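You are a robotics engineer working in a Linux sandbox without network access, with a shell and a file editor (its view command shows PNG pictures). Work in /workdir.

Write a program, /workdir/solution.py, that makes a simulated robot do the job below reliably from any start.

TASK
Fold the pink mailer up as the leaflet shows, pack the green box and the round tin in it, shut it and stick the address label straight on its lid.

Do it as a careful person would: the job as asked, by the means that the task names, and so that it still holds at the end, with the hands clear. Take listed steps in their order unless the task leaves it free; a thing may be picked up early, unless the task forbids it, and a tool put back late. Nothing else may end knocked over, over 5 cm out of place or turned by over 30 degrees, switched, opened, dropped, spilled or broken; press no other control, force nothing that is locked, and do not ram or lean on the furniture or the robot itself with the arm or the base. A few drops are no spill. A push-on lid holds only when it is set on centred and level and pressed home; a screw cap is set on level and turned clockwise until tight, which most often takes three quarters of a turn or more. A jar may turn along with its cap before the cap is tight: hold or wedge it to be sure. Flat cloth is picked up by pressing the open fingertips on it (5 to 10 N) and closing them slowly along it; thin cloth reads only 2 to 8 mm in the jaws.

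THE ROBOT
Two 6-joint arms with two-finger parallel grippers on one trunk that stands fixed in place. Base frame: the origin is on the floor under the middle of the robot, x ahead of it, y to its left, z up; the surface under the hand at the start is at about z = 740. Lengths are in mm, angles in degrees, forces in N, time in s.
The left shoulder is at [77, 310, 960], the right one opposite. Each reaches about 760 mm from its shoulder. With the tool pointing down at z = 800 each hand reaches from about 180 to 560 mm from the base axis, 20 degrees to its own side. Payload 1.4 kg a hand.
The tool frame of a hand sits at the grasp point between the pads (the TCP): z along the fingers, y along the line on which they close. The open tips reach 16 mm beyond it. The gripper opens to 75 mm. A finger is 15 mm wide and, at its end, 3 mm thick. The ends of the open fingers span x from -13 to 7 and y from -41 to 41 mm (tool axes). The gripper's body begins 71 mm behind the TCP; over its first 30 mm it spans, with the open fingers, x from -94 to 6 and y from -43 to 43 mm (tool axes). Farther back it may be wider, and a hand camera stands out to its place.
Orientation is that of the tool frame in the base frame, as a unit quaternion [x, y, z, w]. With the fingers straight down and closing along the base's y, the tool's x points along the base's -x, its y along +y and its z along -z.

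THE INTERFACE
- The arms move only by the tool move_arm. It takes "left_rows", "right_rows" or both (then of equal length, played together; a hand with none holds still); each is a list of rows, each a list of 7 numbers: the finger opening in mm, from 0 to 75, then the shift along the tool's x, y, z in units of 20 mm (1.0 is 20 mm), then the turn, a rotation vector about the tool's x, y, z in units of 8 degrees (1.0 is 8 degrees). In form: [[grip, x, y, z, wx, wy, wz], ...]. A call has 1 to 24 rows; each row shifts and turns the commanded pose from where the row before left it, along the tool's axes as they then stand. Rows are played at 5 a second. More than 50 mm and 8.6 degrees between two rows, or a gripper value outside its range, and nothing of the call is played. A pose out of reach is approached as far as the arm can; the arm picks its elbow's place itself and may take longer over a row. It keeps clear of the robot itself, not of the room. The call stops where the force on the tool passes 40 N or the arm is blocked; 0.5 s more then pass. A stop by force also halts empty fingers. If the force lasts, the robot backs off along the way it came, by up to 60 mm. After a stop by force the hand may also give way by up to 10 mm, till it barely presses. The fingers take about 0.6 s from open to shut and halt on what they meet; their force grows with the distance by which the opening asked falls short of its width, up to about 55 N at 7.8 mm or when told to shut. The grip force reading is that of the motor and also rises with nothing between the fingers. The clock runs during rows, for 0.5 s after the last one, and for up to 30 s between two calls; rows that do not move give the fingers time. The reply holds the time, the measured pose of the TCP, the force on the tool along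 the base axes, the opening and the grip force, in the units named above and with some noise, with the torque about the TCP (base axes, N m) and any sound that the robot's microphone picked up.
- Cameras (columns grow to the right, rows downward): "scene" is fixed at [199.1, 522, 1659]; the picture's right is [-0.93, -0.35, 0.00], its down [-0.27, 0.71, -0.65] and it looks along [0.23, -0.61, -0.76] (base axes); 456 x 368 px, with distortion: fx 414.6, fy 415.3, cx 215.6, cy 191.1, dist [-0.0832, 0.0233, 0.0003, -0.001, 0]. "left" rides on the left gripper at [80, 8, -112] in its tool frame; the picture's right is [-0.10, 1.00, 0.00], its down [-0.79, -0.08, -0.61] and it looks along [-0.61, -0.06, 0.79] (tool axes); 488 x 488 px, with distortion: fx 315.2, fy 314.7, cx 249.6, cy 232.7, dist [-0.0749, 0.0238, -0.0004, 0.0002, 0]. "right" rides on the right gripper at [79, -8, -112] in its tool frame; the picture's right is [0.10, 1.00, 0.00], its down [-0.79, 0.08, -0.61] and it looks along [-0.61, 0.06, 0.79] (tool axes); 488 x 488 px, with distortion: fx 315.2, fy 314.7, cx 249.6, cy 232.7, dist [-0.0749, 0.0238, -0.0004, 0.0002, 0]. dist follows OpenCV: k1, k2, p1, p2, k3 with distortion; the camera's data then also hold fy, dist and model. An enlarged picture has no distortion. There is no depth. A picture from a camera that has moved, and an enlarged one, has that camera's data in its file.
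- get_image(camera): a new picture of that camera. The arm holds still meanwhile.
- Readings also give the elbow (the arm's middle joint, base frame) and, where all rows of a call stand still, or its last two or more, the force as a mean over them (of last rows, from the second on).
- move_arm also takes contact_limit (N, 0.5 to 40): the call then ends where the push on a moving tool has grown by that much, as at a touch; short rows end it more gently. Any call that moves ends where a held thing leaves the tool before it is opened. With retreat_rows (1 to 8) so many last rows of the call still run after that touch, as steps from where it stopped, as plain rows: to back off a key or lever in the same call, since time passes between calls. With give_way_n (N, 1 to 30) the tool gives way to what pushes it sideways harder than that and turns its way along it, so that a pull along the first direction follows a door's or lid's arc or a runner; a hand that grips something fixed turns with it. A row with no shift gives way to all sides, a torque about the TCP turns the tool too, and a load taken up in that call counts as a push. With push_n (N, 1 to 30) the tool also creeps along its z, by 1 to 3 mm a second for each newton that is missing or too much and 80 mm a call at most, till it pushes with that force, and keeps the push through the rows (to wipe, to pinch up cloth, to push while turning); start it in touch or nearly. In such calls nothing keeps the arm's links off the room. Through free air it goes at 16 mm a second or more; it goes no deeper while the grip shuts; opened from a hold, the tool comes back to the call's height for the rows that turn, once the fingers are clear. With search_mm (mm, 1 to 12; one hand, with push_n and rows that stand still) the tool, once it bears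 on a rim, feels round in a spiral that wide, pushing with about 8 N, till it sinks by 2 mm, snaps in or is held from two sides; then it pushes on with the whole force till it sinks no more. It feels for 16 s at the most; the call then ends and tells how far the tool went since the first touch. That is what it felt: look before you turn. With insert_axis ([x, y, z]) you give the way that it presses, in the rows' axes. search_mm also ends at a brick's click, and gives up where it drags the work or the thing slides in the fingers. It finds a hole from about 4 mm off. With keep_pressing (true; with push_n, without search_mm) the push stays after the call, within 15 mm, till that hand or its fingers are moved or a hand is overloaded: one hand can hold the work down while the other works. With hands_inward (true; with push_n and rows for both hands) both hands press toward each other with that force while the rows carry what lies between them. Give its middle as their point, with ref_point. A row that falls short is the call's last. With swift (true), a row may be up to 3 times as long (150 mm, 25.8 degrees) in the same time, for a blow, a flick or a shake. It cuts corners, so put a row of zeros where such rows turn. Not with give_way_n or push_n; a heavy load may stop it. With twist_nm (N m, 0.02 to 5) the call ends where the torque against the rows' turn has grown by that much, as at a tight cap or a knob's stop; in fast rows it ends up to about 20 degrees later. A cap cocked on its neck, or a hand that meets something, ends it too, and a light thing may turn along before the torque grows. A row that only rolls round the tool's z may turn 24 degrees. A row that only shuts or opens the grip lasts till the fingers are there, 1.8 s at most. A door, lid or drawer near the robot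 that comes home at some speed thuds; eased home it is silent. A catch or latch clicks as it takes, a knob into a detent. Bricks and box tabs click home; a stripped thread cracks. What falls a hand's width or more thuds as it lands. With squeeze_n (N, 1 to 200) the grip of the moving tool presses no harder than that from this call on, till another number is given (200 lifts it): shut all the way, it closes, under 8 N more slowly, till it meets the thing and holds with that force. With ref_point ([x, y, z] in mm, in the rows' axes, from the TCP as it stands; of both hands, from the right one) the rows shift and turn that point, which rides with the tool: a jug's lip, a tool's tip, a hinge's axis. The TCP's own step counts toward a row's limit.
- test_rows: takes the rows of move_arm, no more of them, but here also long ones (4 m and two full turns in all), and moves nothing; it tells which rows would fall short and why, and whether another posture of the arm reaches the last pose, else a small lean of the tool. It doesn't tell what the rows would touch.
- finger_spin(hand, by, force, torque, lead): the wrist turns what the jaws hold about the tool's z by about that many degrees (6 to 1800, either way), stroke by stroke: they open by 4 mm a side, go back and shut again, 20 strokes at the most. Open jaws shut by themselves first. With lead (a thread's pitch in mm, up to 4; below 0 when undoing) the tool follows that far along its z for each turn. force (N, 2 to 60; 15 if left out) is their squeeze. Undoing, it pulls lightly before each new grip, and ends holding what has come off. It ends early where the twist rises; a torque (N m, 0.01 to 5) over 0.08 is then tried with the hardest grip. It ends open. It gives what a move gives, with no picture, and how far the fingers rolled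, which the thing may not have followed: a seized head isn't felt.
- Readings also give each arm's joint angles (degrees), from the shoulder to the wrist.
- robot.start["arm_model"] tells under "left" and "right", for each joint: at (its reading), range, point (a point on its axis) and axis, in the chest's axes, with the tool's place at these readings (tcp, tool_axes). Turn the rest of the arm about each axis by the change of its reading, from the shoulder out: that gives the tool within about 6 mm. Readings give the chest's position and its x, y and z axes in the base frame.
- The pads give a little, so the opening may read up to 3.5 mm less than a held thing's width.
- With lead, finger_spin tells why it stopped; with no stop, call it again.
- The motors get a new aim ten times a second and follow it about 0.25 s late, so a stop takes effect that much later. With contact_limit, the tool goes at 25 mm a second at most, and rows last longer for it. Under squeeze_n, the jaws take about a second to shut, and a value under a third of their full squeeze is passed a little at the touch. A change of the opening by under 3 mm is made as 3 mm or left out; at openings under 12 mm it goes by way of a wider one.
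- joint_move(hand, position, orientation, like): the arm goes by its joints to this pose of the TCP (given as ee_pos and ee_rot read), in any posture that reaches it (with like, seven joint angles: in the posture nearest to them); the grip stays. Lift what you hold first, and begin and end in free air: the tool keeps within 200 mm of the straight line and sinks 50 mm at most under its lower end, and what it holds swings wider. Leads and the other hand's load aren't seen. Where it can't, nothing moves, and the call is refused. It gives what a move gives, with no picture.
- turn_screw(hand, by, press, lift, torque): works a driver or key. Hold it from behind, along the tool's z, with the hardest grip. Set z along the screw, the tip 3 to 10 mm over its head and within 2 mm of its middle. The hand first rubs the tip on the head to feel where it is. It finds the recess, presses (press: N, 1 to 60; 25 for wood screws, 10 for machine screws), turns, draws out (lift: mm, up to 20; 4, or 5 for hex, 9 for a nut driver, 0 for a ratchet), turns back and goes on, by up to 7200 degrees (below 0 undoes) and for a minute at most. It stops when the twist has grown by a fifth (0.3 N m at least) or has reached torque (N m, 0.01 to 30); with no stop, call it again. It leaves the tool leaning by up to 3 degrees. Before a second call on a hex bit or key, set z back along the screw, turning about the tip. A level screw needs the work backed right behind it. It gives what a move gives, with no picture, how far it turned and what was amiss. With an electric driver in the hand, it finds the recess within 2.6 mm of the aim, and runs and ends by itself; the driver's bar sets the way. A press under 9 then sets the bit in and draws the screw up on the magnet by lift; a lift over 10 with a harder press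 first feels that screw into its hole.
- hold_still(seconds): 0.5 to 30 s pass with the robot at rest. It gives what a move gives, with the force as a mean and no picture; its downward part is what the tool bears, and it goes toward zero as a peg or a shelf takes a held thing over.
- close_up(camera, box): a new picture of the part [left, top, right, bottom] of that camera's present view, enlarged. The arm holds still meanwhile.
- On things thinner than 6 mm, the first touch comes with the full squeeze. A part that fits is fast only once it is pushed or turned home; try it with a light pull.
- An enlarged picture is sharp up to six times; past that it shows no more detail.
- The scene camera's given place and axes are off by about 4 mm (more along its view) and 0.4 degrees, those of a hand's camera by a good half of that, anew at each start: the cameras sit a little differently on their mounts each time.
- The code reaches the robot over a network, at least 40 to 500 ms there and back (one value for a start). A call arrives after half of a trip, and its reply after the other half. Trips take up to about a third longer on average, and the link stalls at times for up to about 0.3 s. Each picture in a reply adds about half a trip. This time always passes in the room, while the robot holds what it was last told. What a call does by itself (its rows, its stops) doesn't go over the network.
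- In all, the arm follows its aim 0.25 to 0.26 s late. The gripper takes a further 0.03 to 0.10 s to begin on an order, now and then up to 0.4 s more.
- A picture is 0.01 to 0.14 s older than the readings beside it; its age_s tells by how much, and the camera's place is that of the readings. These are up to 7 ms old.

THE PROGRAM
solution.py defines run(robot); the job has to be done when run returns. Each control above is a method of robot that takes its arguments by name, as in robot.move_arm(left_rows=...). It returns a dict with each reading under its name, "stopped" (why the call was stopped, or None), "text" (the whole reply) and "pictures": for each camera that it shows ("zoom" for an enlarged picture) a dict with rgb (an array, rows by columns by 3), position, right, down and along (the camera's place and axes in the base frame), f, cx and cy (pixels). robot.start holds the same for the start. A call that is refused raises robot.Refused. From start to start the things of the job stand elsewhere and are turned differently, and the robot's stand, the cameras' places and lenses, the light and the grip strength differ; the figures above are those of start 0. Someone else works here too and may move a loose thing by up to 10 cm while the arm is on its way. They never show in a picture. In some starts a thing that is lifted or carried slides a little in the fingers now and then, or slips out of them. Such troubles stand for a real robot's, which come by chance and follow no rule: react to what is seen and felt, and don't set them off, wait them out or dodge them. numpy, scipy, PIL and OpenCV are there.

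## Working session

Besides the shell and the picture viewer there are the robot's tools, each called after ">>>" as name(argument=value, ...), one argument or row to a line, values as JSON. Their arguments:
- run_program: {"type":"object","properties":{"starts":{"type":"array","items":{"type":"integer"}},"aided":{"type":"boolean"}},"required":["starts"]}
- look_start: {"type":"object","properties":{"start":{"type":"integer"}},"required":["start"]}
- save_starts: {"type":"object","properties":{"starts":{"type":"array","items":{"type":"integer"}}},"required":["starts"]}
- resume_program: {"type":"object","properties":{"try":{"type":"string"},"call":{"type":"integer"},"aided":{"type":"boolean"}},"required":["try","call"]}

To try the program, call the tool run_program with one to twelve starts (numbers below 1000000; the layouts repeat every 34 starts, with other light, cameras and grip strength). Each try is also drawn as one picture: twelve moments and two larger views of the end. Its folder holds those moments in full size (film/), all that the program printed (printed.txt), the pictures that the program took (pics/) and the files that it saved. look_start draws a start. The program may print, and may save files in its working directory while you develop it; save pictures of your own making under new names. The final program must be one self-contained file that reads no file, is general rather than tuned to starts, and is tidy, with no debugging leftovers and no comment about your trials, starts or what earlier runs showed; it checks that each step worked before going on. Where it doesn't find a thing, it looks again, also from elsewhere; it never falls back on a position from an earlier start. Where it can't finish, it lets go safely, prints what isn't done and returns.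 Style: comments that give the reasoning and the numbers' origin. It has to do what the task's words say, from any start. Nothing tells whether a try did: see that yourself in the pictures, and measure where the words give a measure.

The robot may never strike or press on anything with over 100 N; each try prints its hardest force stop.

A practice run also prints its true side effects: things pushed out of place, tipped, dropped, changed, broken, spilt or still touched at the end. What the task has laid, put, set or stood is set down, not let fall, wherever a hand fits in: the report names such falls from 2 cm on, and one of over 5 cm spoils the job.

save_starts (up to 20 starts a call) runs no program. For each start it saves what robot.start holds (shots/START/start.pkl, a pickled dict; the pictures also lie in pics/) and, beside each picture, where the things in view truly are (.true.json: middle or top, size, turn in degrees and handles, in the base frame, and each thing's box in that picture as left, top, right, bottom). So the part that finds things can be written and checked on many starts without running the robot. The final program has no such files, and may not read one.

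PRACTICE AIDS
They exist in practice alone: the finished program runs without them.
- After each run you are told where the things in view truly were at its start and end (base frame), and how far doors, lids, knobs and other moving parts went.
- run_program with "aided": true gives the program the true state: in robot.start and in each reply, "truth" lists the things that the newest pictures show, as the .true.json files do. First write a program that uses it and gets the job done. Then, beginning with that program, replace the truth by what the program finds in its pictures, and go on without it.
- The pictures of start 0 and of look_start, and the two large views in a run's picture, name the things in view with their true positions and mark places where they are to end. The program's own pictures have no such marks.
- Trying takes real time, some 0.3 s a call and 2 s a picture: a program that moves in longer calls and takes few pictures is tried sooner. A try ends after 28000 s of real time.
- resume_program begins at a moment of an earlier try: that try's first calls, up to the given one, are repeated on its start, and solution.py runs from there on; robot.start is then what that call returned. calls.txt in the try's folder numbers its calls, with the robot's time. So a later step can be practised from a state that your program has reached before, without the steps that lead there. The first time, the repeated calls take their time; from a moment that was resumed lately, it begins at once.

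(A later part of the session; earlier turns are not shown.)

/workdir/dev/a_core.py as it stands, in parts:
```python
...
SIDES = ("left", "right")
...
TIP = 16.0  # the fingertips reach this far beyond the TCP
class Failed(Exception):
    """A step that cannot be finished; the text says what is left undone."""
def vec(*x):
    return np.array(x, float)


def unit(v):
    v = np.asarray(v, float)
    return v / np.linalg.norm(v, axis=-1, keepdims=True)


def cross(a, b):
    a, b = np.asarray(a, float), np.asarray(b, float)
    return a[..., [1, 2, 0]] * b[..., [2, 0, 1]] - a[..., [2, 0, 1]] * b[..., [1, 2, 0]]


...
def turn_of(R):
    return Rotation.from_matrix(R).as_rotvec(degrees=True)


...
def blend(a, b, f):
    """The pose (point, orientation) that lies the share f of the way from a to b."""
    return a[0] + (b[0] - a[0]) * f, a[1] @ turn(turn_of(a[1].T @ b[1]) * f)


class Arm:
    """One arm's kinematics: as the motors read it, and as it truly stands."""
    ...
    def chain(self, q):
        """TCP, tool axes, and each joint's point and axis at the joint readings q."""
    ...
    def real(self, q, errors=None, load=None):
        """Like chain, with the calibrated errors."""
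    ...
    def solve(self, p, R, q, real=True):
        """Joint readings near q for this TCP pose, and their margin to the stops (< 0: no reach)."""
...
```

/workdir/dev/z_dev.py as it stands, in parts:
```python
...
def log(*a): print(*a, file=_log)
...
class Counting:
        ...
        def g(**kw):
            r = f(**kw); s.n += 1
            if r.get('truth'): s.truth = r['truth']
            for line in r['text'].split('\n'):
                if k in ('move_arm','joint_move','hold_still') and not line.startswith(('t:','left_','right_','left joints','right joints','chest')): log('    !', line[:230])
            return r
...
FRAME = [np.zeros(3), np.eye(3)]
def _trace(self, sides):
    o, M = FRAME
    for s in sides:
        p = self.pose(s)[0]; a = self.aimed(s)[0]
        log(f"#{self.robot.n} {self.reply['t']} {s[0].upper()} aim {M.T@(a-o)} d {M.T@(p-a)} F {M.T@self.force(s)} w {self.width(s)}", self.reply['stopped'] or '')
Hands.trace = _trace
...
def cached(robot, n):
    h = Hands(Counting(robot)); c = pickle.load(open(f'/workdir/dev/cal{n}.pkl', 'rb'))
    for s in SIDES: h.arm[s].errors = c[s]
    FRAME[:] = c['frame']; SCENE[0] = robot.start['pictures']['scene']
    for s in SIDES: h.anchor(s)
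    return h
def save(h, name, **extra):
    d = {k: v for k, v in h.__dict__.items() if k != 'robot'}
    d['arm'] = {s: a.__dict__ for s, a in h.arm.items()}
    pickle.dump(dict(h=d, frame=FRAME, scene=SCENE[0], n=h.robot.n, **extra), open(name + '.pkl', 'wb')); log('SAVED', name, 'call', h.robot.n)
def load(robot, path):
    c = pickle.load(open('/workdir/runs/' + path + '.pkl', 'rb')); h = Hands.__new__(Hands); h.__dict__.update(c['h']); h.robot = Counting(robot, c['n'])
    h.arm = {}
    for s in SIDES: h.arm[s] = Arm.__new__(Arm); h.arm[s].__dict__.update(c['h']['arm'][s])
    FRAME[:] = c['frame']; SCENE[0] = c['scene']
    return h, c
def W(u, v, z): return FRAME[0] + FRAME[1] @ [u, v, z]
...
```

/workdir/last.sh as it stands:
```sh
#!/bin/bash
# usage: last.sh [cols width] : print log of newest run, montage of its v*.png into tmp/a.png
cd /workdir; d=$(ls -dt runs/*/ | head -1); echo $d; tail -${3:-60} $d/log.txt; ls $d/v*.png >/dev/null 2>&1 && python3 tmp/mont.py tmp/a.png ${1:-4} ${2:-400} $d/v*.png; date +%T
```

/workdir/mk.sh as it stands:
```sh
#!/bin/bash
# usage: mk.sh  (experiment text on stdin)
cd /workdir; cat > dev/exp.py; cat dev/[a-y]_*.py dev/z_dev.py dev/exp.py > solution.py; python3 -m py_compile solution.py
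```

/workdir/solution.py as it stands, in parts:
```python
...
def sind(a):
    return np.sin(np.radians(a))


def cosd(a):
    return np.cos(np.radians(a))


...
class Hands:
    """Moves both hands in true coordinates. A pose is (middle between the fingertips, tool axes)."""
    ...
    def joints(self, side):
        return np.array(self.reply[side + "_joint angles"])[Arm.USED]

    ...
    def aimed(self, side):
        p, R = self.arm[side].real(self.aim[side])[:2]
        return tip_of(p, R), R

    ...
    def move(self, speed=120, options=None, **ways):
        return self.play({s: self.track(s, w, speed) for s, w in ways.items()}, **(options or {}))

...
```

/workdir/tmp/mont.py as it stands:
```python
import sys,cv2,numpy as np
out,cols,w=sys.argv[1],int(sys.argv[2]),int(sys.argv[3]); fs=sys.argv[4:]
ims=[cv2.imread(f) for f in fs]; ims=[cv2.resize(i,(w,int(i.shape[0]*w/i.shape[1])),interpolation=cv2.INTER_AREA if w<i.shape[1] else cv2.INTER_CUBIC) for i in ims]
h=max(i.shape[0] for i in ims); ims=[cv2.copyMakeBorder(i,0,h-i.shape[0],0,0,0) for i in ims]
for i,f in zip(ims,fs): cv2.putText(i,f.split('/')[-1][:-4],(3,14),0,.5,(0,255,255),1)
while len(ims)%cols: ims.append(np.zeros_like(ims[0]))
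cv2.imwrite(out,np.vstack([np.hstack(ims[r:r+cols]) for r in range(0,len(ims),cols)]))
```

```bash
cd /workdir; cat > dev/c_shape.py <<'E'


def hand_spheres(opening):
    """The gripper as spheres (x, y, z, radius) in tool axes, from its given size and its outline."""
    out = []
    for z, back, thick in ((12, -7, 3), (4, -14, 4), (-6, -23, 5.5), (-18, -33, 8), (-30, -44, 12),
                           (-43, -58, 17), (-57, -90, 23)):
        r = max(thick / 2, 2.5)
        for x in np.linspace(6 - r, back + r, int((6 - back) / max(1.6 * r, 9)) + 1):
            out += [(x, s * (opening + thick) / 2, z, r) for s in (-1, 1)]
    out += [(x, y, -77, 11) for x in np.linspace(-84, -4, 5) for y in np.linspace(-33, 33, 4)]
    out += [(-44, 0, z, 30) for z in (-105, -130, -155, -180)] + [(-84, 0, -97, 15)]
    out += [(x, 0, -122, 7) for x in (0, 15, 30, 45, 60)] + [(88, 0, -120, 17)]
    return np.array(out, float)


def arm_spheres(arm, q, opening, real=True):
    """Spheres (x, y, z, radius) of the hand, wrist and forearm in the base frame."""
    p, R, P, A = arm.real(q) if real else arm.chain(q)
    hand = hand_spheres(opening)
    hand[:, :3] = hand[:, :3] @ R.T + p
    wrist = p + R @ [-44, 0, -167]
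    out = unit(P[4] - wrist)
    out = A[4] * np.sign(A[4] @ out)
    across = unit(cross(A[2], P[3] - P[2]))
    across *= np.sign(across[2]) or 1
    links = [(*(wrist + out * d), 34) for d in (50, 68)]
    links += [(*((wrist + out * 55) * (1 - f) + (P[3] + out * 25) * f), 26) for f in (0.5, 0.9)]
    links += [(*(P[3] + A[3] * d), 34) for d in (-12, 12)]
    links += [(*(P[2] * (1 - f) + P[3] * f + across * 45 * (1 - f)), 36) for f in np.linspace(0.1, 0.85, 6)]
    return np.vstack([hand, links])


def sphere_gap(a, b):
    return (np.linalg.norm(a[:, None, :3] - b[None, :, :3], axis=2) - a[:, 3, None] - b[None, :, 3]).min()
E
cat > tmp/t.py <<'E'
import pickle,re
for f in('a_core','b_move','c_shape'): exec(open(f'dev/{f}.py').read())
np.set_printoptions(precision=0,suppress=True,linewidth=200)
st=pickle.load(open('shots/5/start.pkl','rb')); T=pickle.load(open('runs/010_start5/tests.pkl','rb')); arm={s:Arm(st,s) for s in SIDES}
B=[];O=[];okB=[];okO=[]
for t in T:
    tx=t['r']['text']; m=re.search(r'short by ([\d.]+) mm and ([\d.]+) deg',tx); f=1
    if m: f=1-float(m.group(1))/np.linalg.norm(t['p']-t['p0'])
    p,R=blend((t['p0'],t['R0']),(t['p'],t['R']),f); q,_=arm['right'].solve(p,R,t['q']['right'],False)
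    S=arm_spheres(arm['right'],q,0,False); L=arm_spheres(arm['left'],t['q']['left'],0,False)
    D=np.linalg.norm(S[:,None,:3]-L[None,:,:3],axis=2)-S[:,3,None]-L[None,:,3]; i,j=np.unravel_index(D.argmin(),D.shape)
    if 'other arm' in tx: O.append((D.min(),i,j))
    elif 'body' in tx: B.append((S,q))
    elif not m: okB.append(S); okO.append(D.min())
    else: print(tx[:150])
print(len(S),len(B),len(O),len(okB)); print('other arm: gap at boundary',np.sort([o[0] for o in O])); print('ok gaps',np.sort(okO)[:25])
print([ (int(o[0]),int(o[1]),int(o[2])) for o in sorted(O)[:6]+sorted(O)[-10:]])
def gap(S,x):
    d=np.c_[np.maximum(S[:,0]-x[0],0),np.maximum(np.maximum(S[:,2]-x[1],x[2]-S[:,2]),0)]; g=np.linalg.norm(d,axis=1)-S[:,3]; return g.min(),g.argmin()
s=least_squares(lambda x:[gap(S,x)[0]-x[3] for S,q in B]+[min(0,gap(S,x)[0]-x[3]) for S in okB],[130,900,840,8],loss='soft_l1',f_scale=3); print(s.x)
print(np.sort([gap(S,s.x)[0] for S,q in B])); print(np.sort([gap(S,s.x)[0] for S in okB])[:20]); print([(int(gap(S,s.x)[0]),int(gap(S,s.x)[1]),q.round().tolist()) for S,q in B if gap(S,s.x)[0]>s.x[3]+12][:8])
E
python3 tmp/t.py
```

```text
105 67 100 147
other arm: gap at boundary [-21. -19. -16. -16. -16. -16. -15. -15. -15. -15. -15. -14. -14. -14. -14. -13. -13. -13. -13. -13. -12. -12. -12. -11. -11. -10.  -9.  -9.  -8.  -7.  -7.  -7.  -7.  -6.  -6.  -6.  -6.  -5.  -4.
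  -3.  -3.  -3.  -3.  -3.  -2.  -2.  -2.  -2.  -1.  -1.  -1.  -1.  -0.  -0.  -0.   0.   0.   0.   1.   1.   2.   2.   2.   3.   3.   3.   4.   5.   5.   5.   5.   5.   5.   5.   6.   7.   7.   7.
   7.   7.   7.   8.   8.   8.   8.   8.   9.  10.  10.  10.  11.  11.  11.  11.  11.  11.  12.  13.  13.  13.]
ok gaps [-25. -21. -20. -19. -17. -17. -15. -15. -14. -14. -12. -12. -12. -10. -10. -10.  -9.  -8.  -7.  -7.  -6.  -6.  -6.  -5.  -4.]
[(-20, 82, 61), (-18, 62, 64), (-16, 51, 47), (-15, 86, 86), (-15, 51, 38), (-15, 69, 65), (10, 94, 94), (10, 94, 94), (11, 83, 65), (11, 94, 94), (11, 94, 94), (11, 94, 95), (11, 94, 94), (12, 94, 94), (12, 94, 94), (13, 94, 94)]
[173. 949. 830. -17.]
[-30. -30. -25. -24. -23. -23. -22. -22. -19. -17. -17. -17. -17. -17. -17. -17. -17. -17. -17. -17. -17. -17. -17. -17. -17. -17. -17. -17. -17. -17. -17. -17. -17. -17. -17. -17. -17. -17. -17.
 -17. -17. -17. -17. -17. -17. -17. -17. -17. -17. -17. -17. -17. -17. -17. -15. -14. -13. -13. -12. -11. -11. -11. -11. -10.  -9.  -3.   3.]
[-30. -20. -17. -17. -17. -17. -17. -17. -17. -17. -17. -17. -17. -17. -17. -17. -17. -17. -17. -17.]
[(3, 19, [57.0, 49.0, 88.0, 73.0, 75.0, -2.0]), (-2, 11, [39.0, 19.0, 126.0, 51.0, 78.0, 20.0])]
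```

```bash
cd /workdir; cat >> tmp/t.py <<'E'
print('----')
def gap(S,x):
    d=np.c_[S[:,0]-x[0],np.maximum(S[:,2]-x[1],x[2]-S[:,2])]; g=np.linalg.norm(np.maximum(d,0),axis=1)+np.minimum(d.max(1),0)-S[:,3]; return g.min(),g.argmin()
s=least_squares(lambda x:[gap(S,x)[0]-10 for S,q in B]+[min(0,gap(S,x)[0]-10) for S in okB],[130,900,840],loss='soft_l1',f_scale=3); print(s.x)
print(sorted([(int(gap(S,s.x)[0]),int(gap(S,s.x)[1])) for S,q in B])); print(sorted([(int(gap(S,s.x)[0]),int(gap(S,s.x)[1])) for S in okB])[:12])
print(len(hand_spheres(0)))
E
python3 tmp/t.py | sed -n '/----/,$p'
```

```text
----
[ 155.  852. -398.]
[(2, 92), (3, 81), (3, 81), (3, 92), (3, 92), (4, 81), (5, 0), (5, 81), (5, 92), (5, 92), (5, 92), (6, 81), (6, 81), (6, 81), (6, 92), (6, 92), (6, 92), (7, 0), (7, 81), (7, 92), (7, 92), (8, 0), (8, 0), (8, 65), (8, 92), (8, 92), (9, 0), (9, 1), (9, 1), (9, 65), (9, 69), (9, 92), (10, 0), (10, 0), (10, 1), (10, 1), (10, 1), (10, 29), (10, 65), (10, 78), (10, 81), (11, 1), (11, 28), (11, 50), (11, 78), (11, 81), (11, 81), (12, 28), (12, 28), (12, 28), (12, 50), (12, 51), (12, 61), (12, 81), (13, 0), (13, 29), (13, 41), (13, 61), (13, 81), (14, 61), (14, 81), (15, 51), (15, 81), (16, 51), (17, 51), (18, 51), (22, 0)]
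[(4, 1), (4, 81), (5, 65), (7, 65), (8, 78), (11, 0), (12, 1), (13, 92), (15, 65), (17, 69), (17, 92), (18, 81)]
93
```

```bash
cd /workdir; cat >> dev/c_shape.py <<'E'


def body_gap(spheres):
    """Gap to the robot's own stand: solid for x < 155 and z < 852, as test_rows reports it."""
    d = spheres[:, [0, 2]] - [155, 852]
    return (np.linalg.norm(np.maximum(d, 0), axis=1) + np.minimum(d.max(1), 0) - spheres[:, 3]).min()
E
cat >> dev/z_dev.py <<'E'
_play = Hands.play
def play_checked(self, tracks, **options):
    n = max(len(t) for t in tracks.values()); worst = [99, 99, 999]
    for k in sorted(set(range(0, n, 2)) | {n-1}):
        st = {s: (tracks[s][min(k, len(tracks[s])-1)] if s in tracks else (self.aim[s], self.grip[s])) for s in SIDES}
        S = {s: arm_spheres(self.arm[s], *st[s], real=False) for s in SIDES}
        worst[0] = min(worst[0], *[body_gap(S[s]) for s in tracks]); worst[1] = min(worst[1], sphere_gap(S['left'], S['right']))
    if worst[0] < 14 or worst[1] < 12: log('    TIGHT body %.0f arms %.0f' % tuple(worst[:2]))
    if DRY:
        for s in tracks:
            self.aim[s], self.grip[s] = tracks[s][-1]; self.reply = dict(self.reply); self.reply[s+'_joint angles'] = np.insert(self.aim[s], 2, 0)
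        self.robot.n += 1; log('#%d' % self.robot.n, *[f'{s[0]} {FRAME[1].T@(self.aimed(s)[0]-FRAME[0])} q {self.aim[s].round()}' for s in tracks]); return None
    return _play(self, tracks, **options)
Hands.play = play_checked
DRY = bool(os.environ.get('DRY'))
if DRY:
    def shot(*a, **k): pass
    def _anchor(self, side): self.aim[side] = self.joints(side)
    Hands.anchor = _anchor
E
cat > dry.sh <<'E'
#!/bin/bash
# usage: dry.sh START : kinematic dry run of solution.py
mkdir -p /workdir/tmp/dry; cd /workdir/tmp/dry; DRY=1 python3 -c "
import pickle,runpy
class R: start=pickle.load(open('/workdir/shots/$1/start.pkl','rb')); Refused=RuntimeError
try: runpy.run_path('/workdir/solution.py')['run'](R())
except Exception as e:
    import traceback; print(traceback.format_exc()[-600:])
"; if [ -z "$2" ]; then grep -A1 TIGHT log.txt | grep -v '^--'; tail -1 log.txt; else cat log.txt; fi
E
chmod +x dry.sh; ./mk.sh <<'E'
def run(robot):
    h=cached(robot,5)
    RL=A([0,-.5,-.87],[-1,0,0])
    RR=A([sind(3),.2,-1],[0,-1,0])
    h.move(left=[(W(10,55,120),RL,0),(W(10,55,12),RL)],right=[(W(-118,-45,120),RR,0),(W(-118,-45,12),RR)])
    h.move(left=[(W(10,55,-20),RL)],right=[(W(-118,-45,-3),RR)],speed=30)
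    for u in(-113,-108,-102): h.move(right=[(W(u,-45,-2),RR)],speed=20)
    shot(h)
    for a in(10,20,30,45):
        h.move(right=[(W(-54-48*cosd(a),-45,50*sind(a)),RR)],speed=20); shot(h)
    save(h,'s1')
E
./dry.sh 5
```

```text
    TIGHT body 11 arms 47
#1 l [10. 55. 12.] q [ 37.  39. 111.   5.  67.  47.] r [-118.  -45.   12.] q [ 54.  12. 146.   9.  89. -41.]
    TIGHT body 10 arms 46
#2 l [ 10.  55. -20.] q [ 37.  44. 112.  -1.  67.  47.] r [-118.  -45.   -3.] q [ 54.  16. 147.   5.  89. -41.]
    TIGHT body 12 arms 47
#3 r [-113.  -45.   -2.] q [ 53.  16. 146.   5.  89. -42.]
SAVED s1 call 9
```

>>> run_program(
  starts=[5],
  aided=true,
)

```text
start 5: the program ran to its end; ended at 17 s after 16 calls; force stops 0; side effects: mo mailer is still touched; picture: runs/011_start5/film.png
truly, at the start (base frame, mm): pink mailer middle [338.0, -79.0, 741.0], turned -88.0 degrees; green box middle [502.0, 187.0, 749.0], turned -137.0 degrees; pink mailer inside top [342.0, -79.0, 743.0], turned -88.0 degrees; round tin middle [325.0, 218.0, 748.0], turned -100.0 degrees; address label middle [443.0, -295.0, 815.0], turned -103.0 degrees; pink mailer left front ear middle [252.0, 26.0, 741.0], turned to -0.0 degrees (shut 90.0, open 0.0); pink mailer left wall top middle [332.0, 70.0, 741.0], turned to 0.0 degrees (shut 90.0, open 0.0); pink mailer left inner wall middle [331.0, 102.0, 741.0], turned to 0.0 degrees (shut 90.0, open 0.0); pink mailer left outer wall middle [333.0, 38.0, 741.0], turned to -0.0 degrees (shut 90.0, open 0.0); pink mailer right front ear middle [260.0, -191.0, 741.0], turned to -0.0 degrees (shut 90.0, open 0.0); pink mailer right outer wall middle [342.0, -197.0, 741.0], turned to -0.0 degrees (shut 90.0, open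 0.0); pink mailer front wall middle [255.0, -82.0, 741.0], turned to 0.0 degrees (shut 90.0, open 0.0); pink mailer right wall top middle [343.0, -229.0, 741.0], turned to 0.0 degrees (shut 90.0, open 0.0); pink mailer left back ear middle [415.0, 32.0, 741.0], turned to 0.0 degrees (shut 90.0, open 0.0); pink mailer right inner wall middle [344.0, -261.0, 741.0], turned to 0.0 degrees (shut 90.0, open 0.0); pink mailer right back ear middle [423.0, -185.0, 741.0], turned to 0.0 degrees (shut 90.0, open 0.0)
truly, at the end (base frame, mm): pink mailer middle [340.0, -86.0, 741.0], turned -88.0 degrees; green box middle [502.0, 187.0, 749.0], turned -137.0 degrees; pink mailer inside top [344.0, -86.0, 743.0], turned -88.0 degrees; round tin middle [325.0, 218.0, 748.0], turned -100.0 degrees; address label middle [443.0, -295.0, 815.0], turned -103.0 degrees; pink mailer left outer wall middle [336.0, 31.0, 742.0], turned to 0.0 degrees (shut 90.0, open 0.0); pink mailer front wall middle [257.0, -89.0, 742.0], turned to 0.8 degrees (shut 90.0, open 0.0); pink mailer right front ear middle [262.0, -198.0, 742.0], turned to -0.0 degrees (shut 90.0, open 0.0); pink mailer left back ear middle [418.0, 25.0, 742.0], turned to 0.0 degrees (shut 90.0, open 0.0); pink mailer left wall top middle [335.0, 63.0, 742.0], turned to -0.0 degrees (shut 90.0, open 0.0); pink mailer back wall middle [423.0, -84.0, 741.0], turned to 0.0 degrees (shut 90.0, open 0.0); pink mailer left front ear middle [255.0, 19.0, 742.0], turned to 0.0 degrees (shut 90.0, open 0.0); pink mailer left inner wall middle [334.0, 95.0, 742.0], turned to -0.0 degrees (shut 90.0, open 0.0); pink mailer right outer wall middle [344.0, -204.0, 742.0], turned to 0.0 degrees (shut 90.0, open 0.0); pink mailer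 right wall top middle [345.0, -236.0, 742.0], turned to 0.0 degrees (shut 90.0, open 0.0); pink mailer left lid wing middle [502.0, 17.0, 741.0], turned to 0.0 degrees (shut 90.0, open 0.0)
truly, parts that move: pink mailer left front ear turns from 90 (shut) to 0 (open) degrees: -0 at the start, -0 to -0 on the way, 0 at the end; pink mailer left wall top turns from 90 (shut) to 0 (open) degrees: 0 at the start, 0 to 0 on the way, -0 at the end; pink mailer left inner wall turns from 90 (shut) to 0 (open) degrees: 0 at the start, 0 to 0 on the way, -0 at the end; pink mailer left outer wall turns from 90 (shut) to 0 (open) degrees: -0 at the start, -0 to -0 on the way, 0 at the end; pink mailer right front ear turns from 90 (shut) to 0 (open) degrees: -0 at the start, -0 to -0 on the way, -0 at the end; pink mailer right outer wall turns from 90 (shut) to 0 (open) degrees: -0 at the start, -0 to -0 on the way, 0 at the end; pink mailer front wall turns from 90 (shut) to 0 (open) degrees: 0 at the start, 0 to 0.8 on the way, 0.8 at the end; pink mailer right wall top turns from 90 (shut) to 0 (open) degrees: 0 at the start, 0 to 0 on the way, 0 at the end
```

```bash
cd /workdir; ./last.sh 5 300
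```

```text
runs/011_start5/
    TIGHT body 11 arms 47
#3 5.9 L aim [10. 55. 12.] d [ 2.3 -0.4  1.6] F [-0.2  0.   1. ] w 0.0 
#3 5.9 R aim [-118.  -45.   12.] d [2.5 0.5 0.7] F [-0.2  0.   2.9] w 0.0 
    TIGHT body 10 arms 46
#4 7.7 L aim [ 10.  55. -20.] d [ 3.2 -7.6 22.5] F [-2.   4.4  9.6] w 0.0 
#4 7.7 R aim [-118.  -45.   -3.] d [2.6 1.4 2.9] F [-0.3  0.   5.1] w 0.0 
    TIGHT body 12 arms 47
#5 8.8 R aim [-113.  -45.   -2.] d [-2.   0.   1.6] F [-3.3 -0.3  5.3] w 0.0 
#6 9.8 R aim [-108.  -45.   -2.] d [-6.2 -0.3  2. ] F [-4.5  0.1  3.5] w 0.0 
#7 10.8 R aim [-102.  -45.   -2.] d [-11.9  -0.6   1.8] F [-5.1 -0.4  7.6] w 0.0 
#8 shot  M[340.0, -86.0, 741.0] 2.0 tilt 0
#9 12.2 R aim [-101.3  -45.     8.7] d [-7. -2. -3.] F [ 0.5  0.2 -3.5] w 0.0 
#10 shot  M[340.0, -86.0, 741.0] 2.0 tilt 0 F=1
#11 13.7 R aim [-99.1 -45.   17.1] d [-3.   1.6 -2.1] F [-0.1 -0.6 -5.3] w 0.0 
#12 shot  M[340.0, -86.0, 741.0] 2.0 tilt 0 F=1
#13 15.1 R aim [-95.6 -45.   25. ] d [-1.7  0.4 -2.8] F [-0.4  0.6 -1.8] w 0.0 
#14 shot  M[340.0, -86.0, 741.0] 2.0 tilt 0 F=1
#15 16.7 R aim [-87.9 -45.   35.4] d [-1.8  1.1 -2.8] F [-0.2  0.7 -1. ] w 0.0 
#16 shot  M[340.0, -86.0, 741.0] 2.0 tilt 0 F=1
SAVED s1 call 16
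10:33:19
```

```bash
cd /workdir; cat > tmp/t.py <<'E'
import pickle,re
for f in('a_core',): exec(open(f'dev/{f}.py').read())
np.set_printoptions(precision=2,suppress=True,linewidth=200)
for sn,run in(('14','005_start14'),('5','005_start5')):
  st=pickle.load(open(f'shots/{sn}/start.pkl','rb')); L=pickle.load(open(f'runs/{run}/log.pkl','rb'))
  for h in SIDES:
    k=Arm(st,h); E=[];T=[]
    for l in L:
        if l['cam']!=h: continue
        r=l['read']; q=np.array(r[h+'_joint angles'])[Arm.USED]; p,R=l['cmd'][h]; qc,_=k.solve(p,R,q,False)
        q,_=k.solve(np.array(r[h+'_ee_pos']),Rotation.from_quat(r[h+'_ee_rot']).as_matrix(),q,False)
        p,R,P,A=k.chain(q); T.append((cross(A,p-P)/1000)@r[h+'_contact_force']+A@r[h+'_wrist_torque']); E.append(np.radians(q-qc))
    E,T=np.array(E),np.array(T); good=np.abs(E).max(1)<.03; E=E[good]-E[good].mean(0); T=T[good]-T[good].mean(0)
    print(sn,h,'kp',(T*T).sum(0)/(E*T).sum(0),(E*T).sum(0)/(E*E).sum(0),'tau sd',T.std(0))
E
python3 tmp/t.py
```

```text
14 left kp [-1075.93  -230.25   742.88  -633.8     38.95  1069.82] [-21.01 -44.61  54.09 -42.25  15.44   1.95] tau sd [0.53 0.7  1.73 1.35 0.13 0.2 ]
14 right kp [ 312.26 -156.01  395.72 -534.56  514.66  683.65] [101.45 -34.99  98.45 -69.69   7.54   2.11] tau sd [0.58 0.55 1.66 1.2  0.21 0.14]
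5 left kp [  3169.07  -2349.68 -42748.4  -87957.3    -655.59   1242.38] [14.13 -4.94 -0.76 -0.19 -1.92  0.4 ] tau sd [0.49 0.78 1.6  1.13 0.17 0.12]
5 right kp [  993.66  -175.79   653.97  -517.21 -3137.    -604.99] [ 10.8  -39.58 163.53 -76.92  -0.54  -1.19] tau sd [0.38 0.52 1.52 1.02 0.15 0.12]
```

```bash
cd /workdir; ./mk.sh <<'E'
def run(robot):
    h=cached(robot,5); D=[]
    for RL,RR in((A([0,0,-1],[-1,0,0]),A([0,0,-1],[-1,0,0])),(A([.1,-.5,-.87],[-1,0,0]),A([.1,.5,-.87],[-1,0,0]))):
        a,b=vec(90,175,0),vec(0,-120,0)
        h.move(left=[(W(*a+[0,0,100]),RL,0),(W(*a+[0,0,10]),RL)],right=[(W(*b+[0,0,100]),RR,0),(W(*b+[0,0,10]),RR)])
        for d in([0,0,-5],[0,0,-15],[0,0,-25],[0,0,-35],[15,0,-30],[-15,0,-30],[0,0,-30],[0,15,-30],[0,-15,-30],[0,0,-20],[0,0,-8],[0,0,20]):
            h.move(left=[(W(*a+d),RL)],right=[(W(*b+d),RR)],speed=40)
            D.append(dict(aim=dict(h.aim),r={k:v for k,v in h.reply.items() if k!='truth'}))
    pickle.dump(D,open('D.pkl','wb'))
E
./dry.sh 5; cat > tmp/t.py <<'E'
import pickle,glob
for f in('a_core',): exec(open(f'dev/{f}.py').read())
np.set_printoptions(precision=2,suppress=True,linewidth=200)
st=pickle.load(open(f'shots/5/start.pkl','rb')); D=pickle.load(open(sorted(glob.glob('runs/*/D.pkl'))[-1],'rb'))
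for h in SIDES:
    k=Arm(st,h); E=[];T=[];T2=[]
    for l in D:
        r=l['r']; q=np.array(r[h+'_joint angles'])[Arm.USED]
        p,R,P,A=k.chain(q); T.append((cross(A,p-P)/1000)@r[h+'_contact_force']+A@r[h+'_wrist_torque']); E.append(np.radians(q-l['aim'][h])); T2.append((cross(A,p+16*R[:,2]-P)/1000)@r[h+'_contact_force'])
    E,T,T2=np.array(E),np.array(T),np.array(T2)
    if h=='left': print(np.c_[np.degrees(E),T][:12])
    for X in(T,T2): print(h,'kp',(X*X).sum(0)/(E*X).sum(0),(E*X).sum(0)/(E*E).sum(0))
E
```

```text
#26 l [ 90. 175.  20.] q [ 17.  37. 111.  11.  64.  27.] r [  -0. -120.   20.] q [  4.  27. 129.  15.  65.   3.]
```

>>> run_program(
  starts=[5],
)

```text
start 5: the program ran to its end; ended at 38 s after 28 calls; force stops 4, the hardest at 48 N; side effects: none; picture: runs/012_start5/film.png
truly, at the start (base frame, mm): pink mailer middle [338.0, -79.0, 741.0], turned -88.0 degrees; green box middle [502.0, 187.0, 749.0], turned -137.0 degrees; pink mailer inside top [342.0, -79.0, 743.0], turned -88.0 degrees; round tin middle [325.0, 218.0, 748.0], turned -100.0 degrees; address label middle [443.0, -295.0, 815.0], turned -103.0 degrees; pink mailer left front ear middle [252.0, 26.0, 741.0], turned to -0.0 degrees (shut 90.0, open 0.0); pink mailer left wall top middle [332.0, 70.0, 741.0], turned to 0.0 degrees (shut 90.0, open 0.0); pink mailer left inner wall middle [331.0, 102.0, 741.0], turned to 0.0 degrees (shut 90.0, open 0.0); pink mailer left outer wall middle [333.0, 38.0, 741.0], turned to -0.0 degrees (shut 90.0, open 0.0); pink mailer right front ear middle [260.0, -191.0, 741.0], turned to -0.0 degrees (shut 90.0, open 0.0); pink mailer right outer wall middle [342.0, -197.0, 741.0], turned to -0.0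 degrees (shut 90.0, open 0.0); pink mailer front wall middle [255.0, -82.0, 741.0], turned to 0.0 degrees (shut 90.0, open 0.0); pink mailer right wall top middle [343.0, -229.0, 741.0], turned to 0.0 degrees (shut 90.0, open 0.0); pink mailer left back ear middle [415.0, 32.0, 741.0], turned to 0.0 degrees (shut 90.0, open 0.0); pink mailer right inner wall middle [344.0, -261.0, 741.0], turned to 0.0 degrees (shut 90.0, open 0.0); pink mailer right back ear middle [423.0, -185.0, 741.0], turned to 0.0 degrees (shut 90.0, open 0.0)
truly, at the end (base frame, mm): pink mailer middle [345.0, -72.0, 742.0], turned -89.0 degrees; green box middle [502.0, 187.0, 749.0], turned -137.0 degrees; pink mailer inside top [349.0, -72.0, 743.0], turned -89.0 degrees; round tin middle [325.0, 218.0, 748.0], turned -100.0 degrees; address label middle [411.0, -294.0, 780.0], turned -132.0 degrees; pink mailer right outer wall middle [346.0, -189.0, 741.0], turned to -0.0 degrees (shut 90.0, open 0.0); pink mailer right wall top middle [347.0, -222.0, 742.0], turned to 0.5 degrees (shut 90.0, open 0.0); pink mailer right inner wall middle [347.0, -254.0, 742.0], turned to -0.0 degrees (shut 90.0, open 0.0); pink mailer left back ear middle [426.0, 37.0, 742.0], turned to 0.0 degrees (shut 90.0, open 0.0); pink mailer left inner wall middle [344.0, 110.0, 742.0], turned to 0.0 degrees (shut 90.0, open 0.0); pink mailer left wall top middle [344.0, 78.0, 742.0], turned to 0.0 degrees (shut 90.0, open 0.0); pink mailer right front ear middle [265.0, -181.0, 742.0], turned to 0.1 degrees (shut 90.0, open 0.0); pink mailer right back ear middle [428.0, -180.0, 742.0], turned to 0.1 degrees (shut 90.0, open 0.0); pink mailer left outer wall middle [344.0, 46.0, 742.0], turned to 0.0 degrees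 (shut 90.0, open 0.0); pink mailer left lid wing middle [509.0, 28.0, 742.0], turned to 0.0 degrees (shut 90.0, open 0.0); pink mailer front wall middle [263.0, -73.0, 742.0], turned to 0.1 degrees (shut 90.0, open 0.0)
truly, parts that move: pink mailer left front ear turns from 90 (shut) to 0 (open) degrees: -0 at the start, -0 to -0 on the way, -0 at the end; pink mailer left wall top turns from 90 (shut) to 0 (open) degrees: 0 at the start, 0 to 0 on the way, 0 at the end; pink mailer left inner wall turns from 90 (shut) to 0 (open) degrees: 0 at the start, 0 to 0 on the way, 0 at the end; pink mailer left outer wall turns from 90 (shut) to 0 (open) degrees: -0 at the start, -0 to -0 on the way, 0 at the end; pink mailer right front ear turns from 90 (shut) to 0 (open) degrees: -0 at the start, -0 to 0.1 on the way, 0.1 at the end; pink mailer right outer wall turns from 90 (shut) to 0 (open) degrees: -0 at the start, -0.1 to -0 on the way, -0 at the end; pink mailer front wall turns from 90 (shut) to 0 (open) degrees: 0 at the start, 0 to 0.1 on the way, 0.1 at the end; pink mailer right wall top turns from 90 (shut) to 0 (open) degrees: 0 at the start, 0 to 0.6 on the way, 0.5 at the end
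```

```bash
cd /workdir; python3 tmp/t.py; ./last.sh 5 300 | grep ' L ' | head -13
```

```text
[[ 0.11 -0.46 -0.39  0.71  0.16  0.12 -0.04 -1.14 -0.48  0.19 -0.08  0.03]
 [ 0.1  -1.62 -0.66  2.03  0.16  0.11  0.5  -2.43 -0.86  0.48 -0.29  0.03]
 [ 0.08 -2.81 -0.85  3.41  0.06  0.09  0.47 -3.08 -0.46  1.14 -0.33 -0.05]
 [ 0.06 -4.05 -0.95  4.65 -0.04  0.07  0.37 -4.82 -1.47  1.11 -0.39 -0.01]
 [ 0.33 -3.54  0.    5.59 -1.06  0.14  0.29 -3.27 -0.13  1.61 -0.25 -0.05]
 [-0.54 -3.48 -1.5   2.21 -0.02 -0.73 -0.99 -5.42 -3.37 -0.27  0.02 -0.05]
 [ 0.17 -3.68 -0.41  3.53 -0.04 -0.02  0.02 -2.53  1.17  2.36 -0.13 -0.17]
 [ 0.63 -3.22 -1.33  3.06 -2.37  0.64  0.25 -4.79 -3.18 -0.38 -0.36  0.18]
 [-0.83 -3.55 -0.45  5.08  1.09 -1.02 -0.92 -5.09 -2.62  0.23  0.2   0.02]
 [ 0.08 -2.06 -1.08  3.08  0.26  0.09 -0.28 -3.24 -2.15 -0.22 -0.01  0.06]
 [ 0.11 -0.74 -0.77  1.37  0.16  0.12 -0.17 -1.42 -1.24 -0.34 -0.03  0.05]
 [ 0.05  0.23  0.72 -0.78  0.06  0.06 -0.33  0.48  0.02 -0.23  0.15 -0.02]]
left kp [118.72  80.79 155.29  19.88  18.93  26.9 ] [ 93.07  73.7  102.95  10.34  13.89  10.11]
left kp [119.27  85.16 170.75  23.63  22.47  18.96] [ 92.46  76.66 114.93   8.2   15.61   5.59]
right kp [92.07 85.32 72.99 15.46 11.41 10.08] [62.85 79.43 56.39 10.63 10.41  8.95]
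right kp [ 87.48  80.94 109.22  25.39  23.99  18.34] [73.19 69.55 53.18 15.79 10.84  5.38]
#6 7.9 L aim [ 90. 175. -25.] d [ 1.2 -1.5 23.1] F [-3.8  1.1  9.8] w 0.0 
#7 8.9 L aim [ 90. 175. -35.] d [ 1.5 -2.  32.4] F [-3.1  0.9 14. ] w 0.0 
#8 9.9 L aim [105. 175. -30.] d [-12.2  -0.1  28.2] F [-4.8  2.2 11. ] w 0.0 
#9 11.4 L aim [ 75. 175. -30.] d [14.3 -4.1 28.1] F [ 3.4  0.8 13. ] w 0.0 
#10 12.4 L aim [ 90. 175. -30.] d [ 0.7 -2.3 27.6] F [-7.3  4.7 11. ] w 0.0 
#11 13.4 L aim [ 90. 190. -30.] d [  1.5 -14.9  27.6] F [ 2.5 -2.4 11.1] w 0.0 
#12 14.9 L aim [ 90. 160. -30.] d [ 0.3 10.8 28.1] F [ 1.7  1.3 12.7] w 0.0 
#13 16.1 L aim [ 90. 175. -20.] d [ 1.4 -0.9 18.6] F [ 2.4 -0.8  7.5] w 0.0 
#14 17.1 L aim [ 90. 175.  -8.] d [ 1.5 -1.3  8. ] F [ 2.1 -0.9  2.8] w 0.0 
#15 18.6 L aim [ 90. 175.  20.] d [-1.9  0.9 -4.3] F [ 1.1  0.3 -1.6] w 0.0 
#16 21.0 L aim [ 90. 175.  10.] d [0.2 1.3 1.6] F [-0.1  0.1  1.9] w 0.0 
#17 22.0 L aim [ 90. 175.  -5.] d [0.8 1.5 6. ] F [-5.5  1.6  5.7] w 0.0 
#18 23.0 L aim [ 90. 175. -15.] d [-1.  -0.2 15. ] F [-4.4  2.8  8. ] w 0.0 
```

```bash
cd /workdir; cat > dev/b_move.py <<'E'


# Joint stiffness (N m per radian), from the joints' lag under a measured push.
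STIFFNESS = vec(80, 80, 80, 10, 10, 10)


def tip_of(p, R):
    return p + TIP * R[:, 2]


class At:
    """A point of a hand's way: the middle between the fingertips, the tool's axes, the opening
    and the force that the fingertips are to exert. Axes and opening stay if left out."""

    def __init__(self, tip, R=None, grip=None, push=(0, 0, 0)):
        self.tip, self.R, self.grip, self.push = np.array(tip, float), R, grip, np.array(push, float)


class Hands:
    """Moves both hands in true (calibrated) coordinates."""

    def __init__(self, robot):
        self.robot = robot
        self.reply = robot.start
        self.arm = {s: Arm(robot.start, s) for s in SIDES}
        self.aim = {s: self.joints(s) for s in SIDES}  # the joint angles last commanded
        self.goal = {s: At(*self.pose(s), self.width(s)) for s in SIDES}  # what they stand for

    def joints(self, side):
        return np.array(self.reply[side + "_joint angles"])[Arm.USED]

    def pose(self, side):
        p, R = self.arm[side].real(self.joints(side))[:2]
        return tip_of(p, R), R

    def force(self, side):
        return np.array(self.reply[side + "_contact_force"], float)

    def width(self, side):
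        return float(self.reply[side + "_width"])

    def anchor(self, side):
        """Rows are steps from the last command, which is unknown at first and after a stop;
        a joint move to where the hand stands makes it known again."""
        q = self.joints(side)
        p, R = self.arm[side].chain(q)[:2]
        self.aim[side], self.goal[side] = q, At(*self.pose(side), self.goal[side].grip)
        self.reply = self.robot.joint_move(hand=side, position=p.tolist(),
                                           orientation=Rotation.from_matrix(R).as_quat().tolist(),
                                           like=np.insert(q, 2, 0.0).tolist())

    def track(self, side, way, speed):
        """One (command, joints at rest, way point) for each row along a list of At."""
        arm, here, out = self.arm[side], self.goal[side], []
        q = self.aim[side]
        for goal in way:
            R = here.R if goal.R is None else goal.R
            grip = here.grip if goal.grip is None else goal.grip
            # A newton moves the command by up to 7 mm, so the push is ramped as well.
            steps = max(np.linalg.norm(goal.tip - here.tip) / (0.2 * speed), 1,
                        np.linalg.norm(turn_of(here.R.T @ R)) / 7, np.linalg.norm(goal.push - here.push) / 2.5)
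            n = int(np.ceil(steps - 1e-3))
            for f in np.arange(1, n + 1) / n:
                at = At(*blend((here.tip, here.R), (goal.tip, R), f), here.grip + (grip - here.grip) * f,
                        here.push + (goal.push - here.push) * f)
                q, margin = arm.solve(at.tip - TIP * at.R[:, 2], at.R, q)
                if margin < 0.5:
                    raise Failed(f"the {side} arm cannot reach {np.round(at.tip)} ({np.round(q)})")
                P, A = arm.real(q)[2:]
                lead = np.degrees(cross(A, at.tip - P) @ at.push / 1000 / STIFFNESS)
                out.append((q + lead, q, at))
            here = at
        return out

    def play(self, tracks, **options):
        """Plays the tracks of one or both hands together. Returns why it was stopped, or None."""
        length = max(len(t) for t in tracks.values())
        tracks = {s: t + [t[-1]] * (length - len(t)) for s, t in tracks.items()}
        for first in range(0, length, 24):
            rows = {}
            for side, track in tracks.items():
                p0, R0 = self.arm[side].chain(self.aim[side])[:2]
                rows[side + "_rows"] = []
                for aim, _, at in track[first:first + 24]:
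                    p, R = self.arm[side].chain(aim)[:2]
                    rows[side + "_rows"].append([float(at.grip), *(R0.T @ (p - p0) / 20), *(turn_of(R0.T @ R) / 8)])
                    p0, R0 = p, R
                self.aim[side], self.goal[side] = aim, at
            # Swift rows may be longer, which a push's ramp on top of a full step needs.
            swift = any(np.linalg.norm(r[1:4]) > 2.45 or np.linalg.norm(r[4:]) > 1.06 for t in rows.values() for r in t)
            self.reply = self.robot.move_arm(**rows, **options, **({"swift": True} if swift else {}))
            self.trace(tracks)
            why = self.reply["stopped"] or ("out of reach" if "out of reach" in self.reply["text"] else None)
            if why:
                for side in tracks:
                    self.anchor(side)
                return why
        return None

    def move(self, speed=120, options=None, **ways):
        return self.play({s: self.track(s, w, speed) for s, w in ways.items()}, **(options or {}))

    def trace(self, sides):
        pass
E
python3 - <<'E'
s=open('/workdir/dev/z_dev.py').read()
s=s.replace("a = self.aimed(s)[0]\n","a = self.goal[s].tip\n").replace("aim {M.T@(a-o)} d {M.T@(p-a)} F {M.T@self.force(s)} w {self.width(s)}","at {M.T@(p-o)} d {M.T@(p-a)} F {M.T@self.force(s)}{' w %.1f'%self.width(s) if self.width(s) else ''}")
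s=s.replace("st = {s: (tracks[s][min(k, len(tracks[s])-1)] if s in tracks else (self.aim[s], self.grip[s])) for s in SIDES}","st = {s: (tracks[s][min(k, len(tracks[s])-1)] if s in tracks else (self.aim[s], self.aim[s], self.goal[s])) for s in SIDES}")
s=s.replace("arm_spheres(self.arm[s], *st[s], real=False)","arm_spheres(self.arm[s], st[s][0], st[s][2].grip, real=False)")
s=s.replace("self.aim[s], self.grip[s] = tracks[s][-1]; self.reply = dict(self.reply); self.reply[s+'_joint angles'] = np.insert(self.aim[s], 2, 0)","self.aim[s], q, self.goal[s] = tracks[s][-1]; self.reply = dict(self.reply); self.reply[s+'_joint angles'] = np.insert(q, 2, 0)")
s=s.replace("self.aimed(s)[0]-FRAME[0]","self.goal[s].tip-FRAME[0]")
s=s.replace("def _anchor(self, side): self.aim[side] = self.joints(side)","def _anchor(self, side): self.aim[side] = self.joints(side); self.goal[side] = At(*self.pose(side), self.goal[side].grip)")
s=s.replace("""    d['arm'] = {s: a.__dict__ for s, a in h.arm.items()}""","""    d['arm'] = {s: a.__dict__ for s, a in h.arm.items()}; d['goal'] = {s: a.__dict__ for s, a in h.goal.items()}""")
s=s.replace("    h.arm = {}\n","    h.arm = {}; h.goal = {s: At(**d) for s, d in c['h']['goal'].items()}\n")
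s+='''def P(u, v, z, R=None, g=None, f=(0,0,0)): return At(W(u,v,z), R, g, FRAME[1] @ np.array(f, float))
'''
open('/workdir/dev/z_dev.py','w').write(s)
E
./mk.sh <<'E'
def run(robot):
    h=cached(robot,5)
    RL=A([0,-.4,-.87],[-1,0,0])
    RR=A([sind(3),.2,-1],[0,-1,0])
    h.move(left=[P(20,55,120,RL,0),P(20,55,12)],right=[P(-117,-45,120,RR,0),P(-117,-45,12)])
    h.move(left=[P(20,55,3),P(20,55,3,f=[0,0,-15])],right=[P(-117,-45,0),P(-117,-45,0,f=[0,0,-1.5])],speed=30)
    h.move(right=[P(-114,-45,0,f=[3,0,-1.5])],speed=20)
    h.move(right=[P(-114,-45,0,f=[7,0,-.5])],speed=20)
    shot(h)
    for a in(5,10,20,30,45,60):
        N=7 if a<25 else 3
        h.move(right=[P(-54-60*cosd(a),-45,57*sind(a),f=[N*cosd(a),0,-N*sind(a)])],speed=20); shot(h)
    save(h,'s1')
E
./dry.sh 5
```

```text
    TIGHT body 12 arms 38
#1 l [20. 55. 12.] q [ 38.  41. 105.  13.  71.  46.] r [-117.  -45.   12.] q [ 54.  12. 146.   9.  89. -41.]
    TIGHT body 10 arms 38
#2 l [20. 55.  3.] q [ 38.  46. 107.  15.  78.  44.] r [-117.  -45.    0.] q [ 54.  15. 147.   6.  89. -41.]
SAVED s1 call 10
```

>>> run_program(
  starts=[5],
  aided=true,
)

```text
start 5: the program ran to its end; ended at 19 s after 19 calls; force stops 0; side effects: mo mailer is still touched; picture: runs/013_start5/film.png
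truly, at the start (base frame, mm): pink mailer middle [338.0, -79.0, 741.0], turned -88.0 degrees; green box middle [502.0, 187.0, 749.0], turned -137.0 degrees; pink mailer inside top [342.0, -79.0, 743.0], turned -88.0 degrees; round tin middle [325.0, 218.0, 748.0], turned -100.0 degrees; address label middle [443.0, -295.0, 815.0], turned -103.0 degrees; pink mailer left front ear middle [252.0, 26.0, 741.0], turned to -0.0 degrees (shut 90.0, open 0.0); pink mailer left wall top middle [332.0, 70.0, 741.0], turned to 0.0 degrees (shut 90.0, open 0.0); pink mailer left inner wall middle [331.0, 102.0, 741.0], turned to 0.0 degrees (shut 90.0, open 0.0); pink mailer left outer wall middle [333.0, 38.0, 741.0], turned to -0.0 degrees (shut 90.0, open 0.0); pink mailer right front ear middle [260.0, -191.0, 741.0], turned to -0.0 degrees (shut 90.0, open 0.0); pink mailer right outer wall middle [342.0, -197.0, 741.0], turned to -0.0 degrees (shut 90.0, open 0.0); pink mailer front wall middle [255.0, -82.0, 741.0], turned to 0.0 degrees (shut 90.0, open 0.0); pink mailer right wall top middle [343.0, -229.0, 741.0], turned to 0.0 degrees (shut 90.0, open 0.0); pink mailer left back ear middle [415.0, 32.0, 741.0], turned to 0.0 degrees (shut 90.0, open 0.0); pink mailer right inner wall middle [344.0, -261.0, 741.0], turned to 0.0 degrees (shut 90.0, open 0.0); pink mailer right back ear middle [423.0, -185.0, 741.0], turned to 0.0 degrees (shut 90.0, open 0.0)
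truly, at the end (base frame, mm): pink mailer middle [346.0, -79.0, 741.0], turned -83.0 degrees; green box middle [502.0, 187.0, 749.0], turned -137.0 degrees; pink mailer inside top [350.0, -79.0, 743.0], turned -83.0 degrees; round tin middle [325.0, 218.0, 748.0], turned -100.0 degrees; address label middle [443.0, -295.0, 815.0], turned -103.0 degrees; pink mailer left outer wall middle [332.0, 37.0, 741.0], turned to 0.0 degrees (shut 90.0, open 0.0); pink mailer front wall middle [264.0, -89.0, 742.0], turned to 0.1 degrees (shut 90.0, open 0.0); pink mailer left back ear middle [414.0, 38.0, 742.0], turned to 0.1 degrees (shut 90.0, open 0.0); pink mailer back wall middle [429.0, -69.0, 742.0], turned to 0.0 degrees (shut 90.0, open 0.0); pink mailer left wall top middle [328.0, 69.0, 742.0], turned to -0.0 degrees (shut 90.0, open 0.0); pink mailer right front ear middle [278.0, -197.0, 742.0], turned to 0.0 degrees (shut 90.0, open 0.0); pink mailer left front ear middle [252.0, 18.0, 742.0], turned to 0.0 degrees (shut 90.0, open 0.0); pink mailer left inner wall middle [324.0, 101.0, 742.0], turned to -0.0 degrees (shut 90.0, open 0.0); pink mailer right outer wall middle [361.0, -196.0, 742.0], turned to 0.2 degrees (shut 90.0, open 0.0); pink mailer left lid wing middle [498.0, 38.0, 742.0], turned to 0.0 degrees (shut 90.0, open 0.0); pink mailer right wall top middle [365.0, -228.0, 742.0], turned to -0.0 degrees (shut 90.0, open 0.0)
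truly, parts that move: pink mailer left front ear turns from 90 (shut) to 0 (open) degrees: -0 at the start, -0 to 0.1 on the way, 0 at the end; pink mailer left wall top turns from 90 (shut) to 0 (open) degrees: 0 at the start, 0 to 0 on the way, -0 at the end; pink mailer left inner wall turns from 90 (shut) to 0 (open) degrees: 0 at the start, 0 to 0 on the way, -0 at the end; pink mailer left outer wall turns from 90 (shut) to 0 (open) degrees: -0 at the start, -0 to -0 on the way, 0 at the end; pink mailer right front ear turns from 90 (shut) to 0 (open) degrees: -0 at the start, -0 to -0 on the way, 0 at the end; pink mailer right outer wall turns from 90 (shut) to 0 (open) degrees: -0 at the start, -0 to 0.2 on the way, 0.2 at the end; pink mailer front wall turns from 90 (shut) to 0 (open) degrees: 0 at the start, 0 to 0.3 on the way, 0.1 at the end; pink mailer right wall top turns from 90 (shut) to 0 (open) degrees: 0 at the start, 0 to 0 on the way, -0 at the end
```

```bash
cd /workdir; ./last.sh 4 400
```

```text
runs/013_start5/
    TIGHT body 12 arms 38
#3 6.0 L at [21.7 54.  14.5] d [ 1.7 -1.   2.5] F [-0.7  0.3  1.2] 
#3 6.0 R at [-115.8  -44.3   12.4] d [1.2 0.7 0.4] F [ 0.2 -2.4  1.5] 
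    TIGHT body 10 arms 38
#4 8.2 L at [18.8 57.   0.6] d [-1.2  2.  -2.4] F [-1.2  0.  13.8] 
#4 8.2 R at [-115.6  -45.2   -0.2] d [ 1.4 -0.2 -0.2] F [0.2 0.8 2.7] 
#5 9.2 R at [-111.1  -46.3    0.9] d [ 2.9 -1.3  0.9] F [-3.5 -0.9 -1.8] 
#6 10.2 R at [-100.3  -43.5    2.3] d [13.7  1.5  2.3] F [-5.9 -1.3  0.8] 
#7 shot  M[345.0, -79.0, 741.0] 6.0 tilt 0
#8 11.4 R at [-80.2 -33.4  12.7] d [33.5 11.6  7.7] F [ 0.3  1.1 -2.6] 
#9 shot  M[346.0, -79.0, 741.0] 7.0 tilt 0
#10 12.6 R at [-73.6 -29.5  17.5] d [39.5 15.5  7.6] F [ 0.4  0.2 -1. ] 
#11 shot  M[346.0, -79.0, 741.0] 7.0 tilt 0
#12 14.2 R at [-71.6 -29.7  26.8] d [38.8 15.3  7.3] F [-0.5  0.8 -1.6] 
#13 shot  M[346.0, -79.0, 741.0] 7.0 tilt 0
#14 15.5 R at [-90.4 -39.1  29.6] d [15.6  5.9  1.1] F [-2.7 -3.6 -0.3] 
#15 shot  M[346.0, -79.0, 741.0] 7.0 tilt 0
#16 17.1 R at [-84.3 -42.5  38.6] d [12.2  2.5 -1.7] F [ 0.   0.7 -2.1] 
#17 shot  M[346.0, -79.0, 741.0] 7.0 tilt 0
#18 18.7 R at [-77.  -43.   47.5] d [ 7.   2.  -1.8] F [-1.1 -0.5 -0.2] 
#19 shot  M[346.0, -79.0, 741.0] 7.0 tilt 0
SAVED s1 call 19
10:39:00
```

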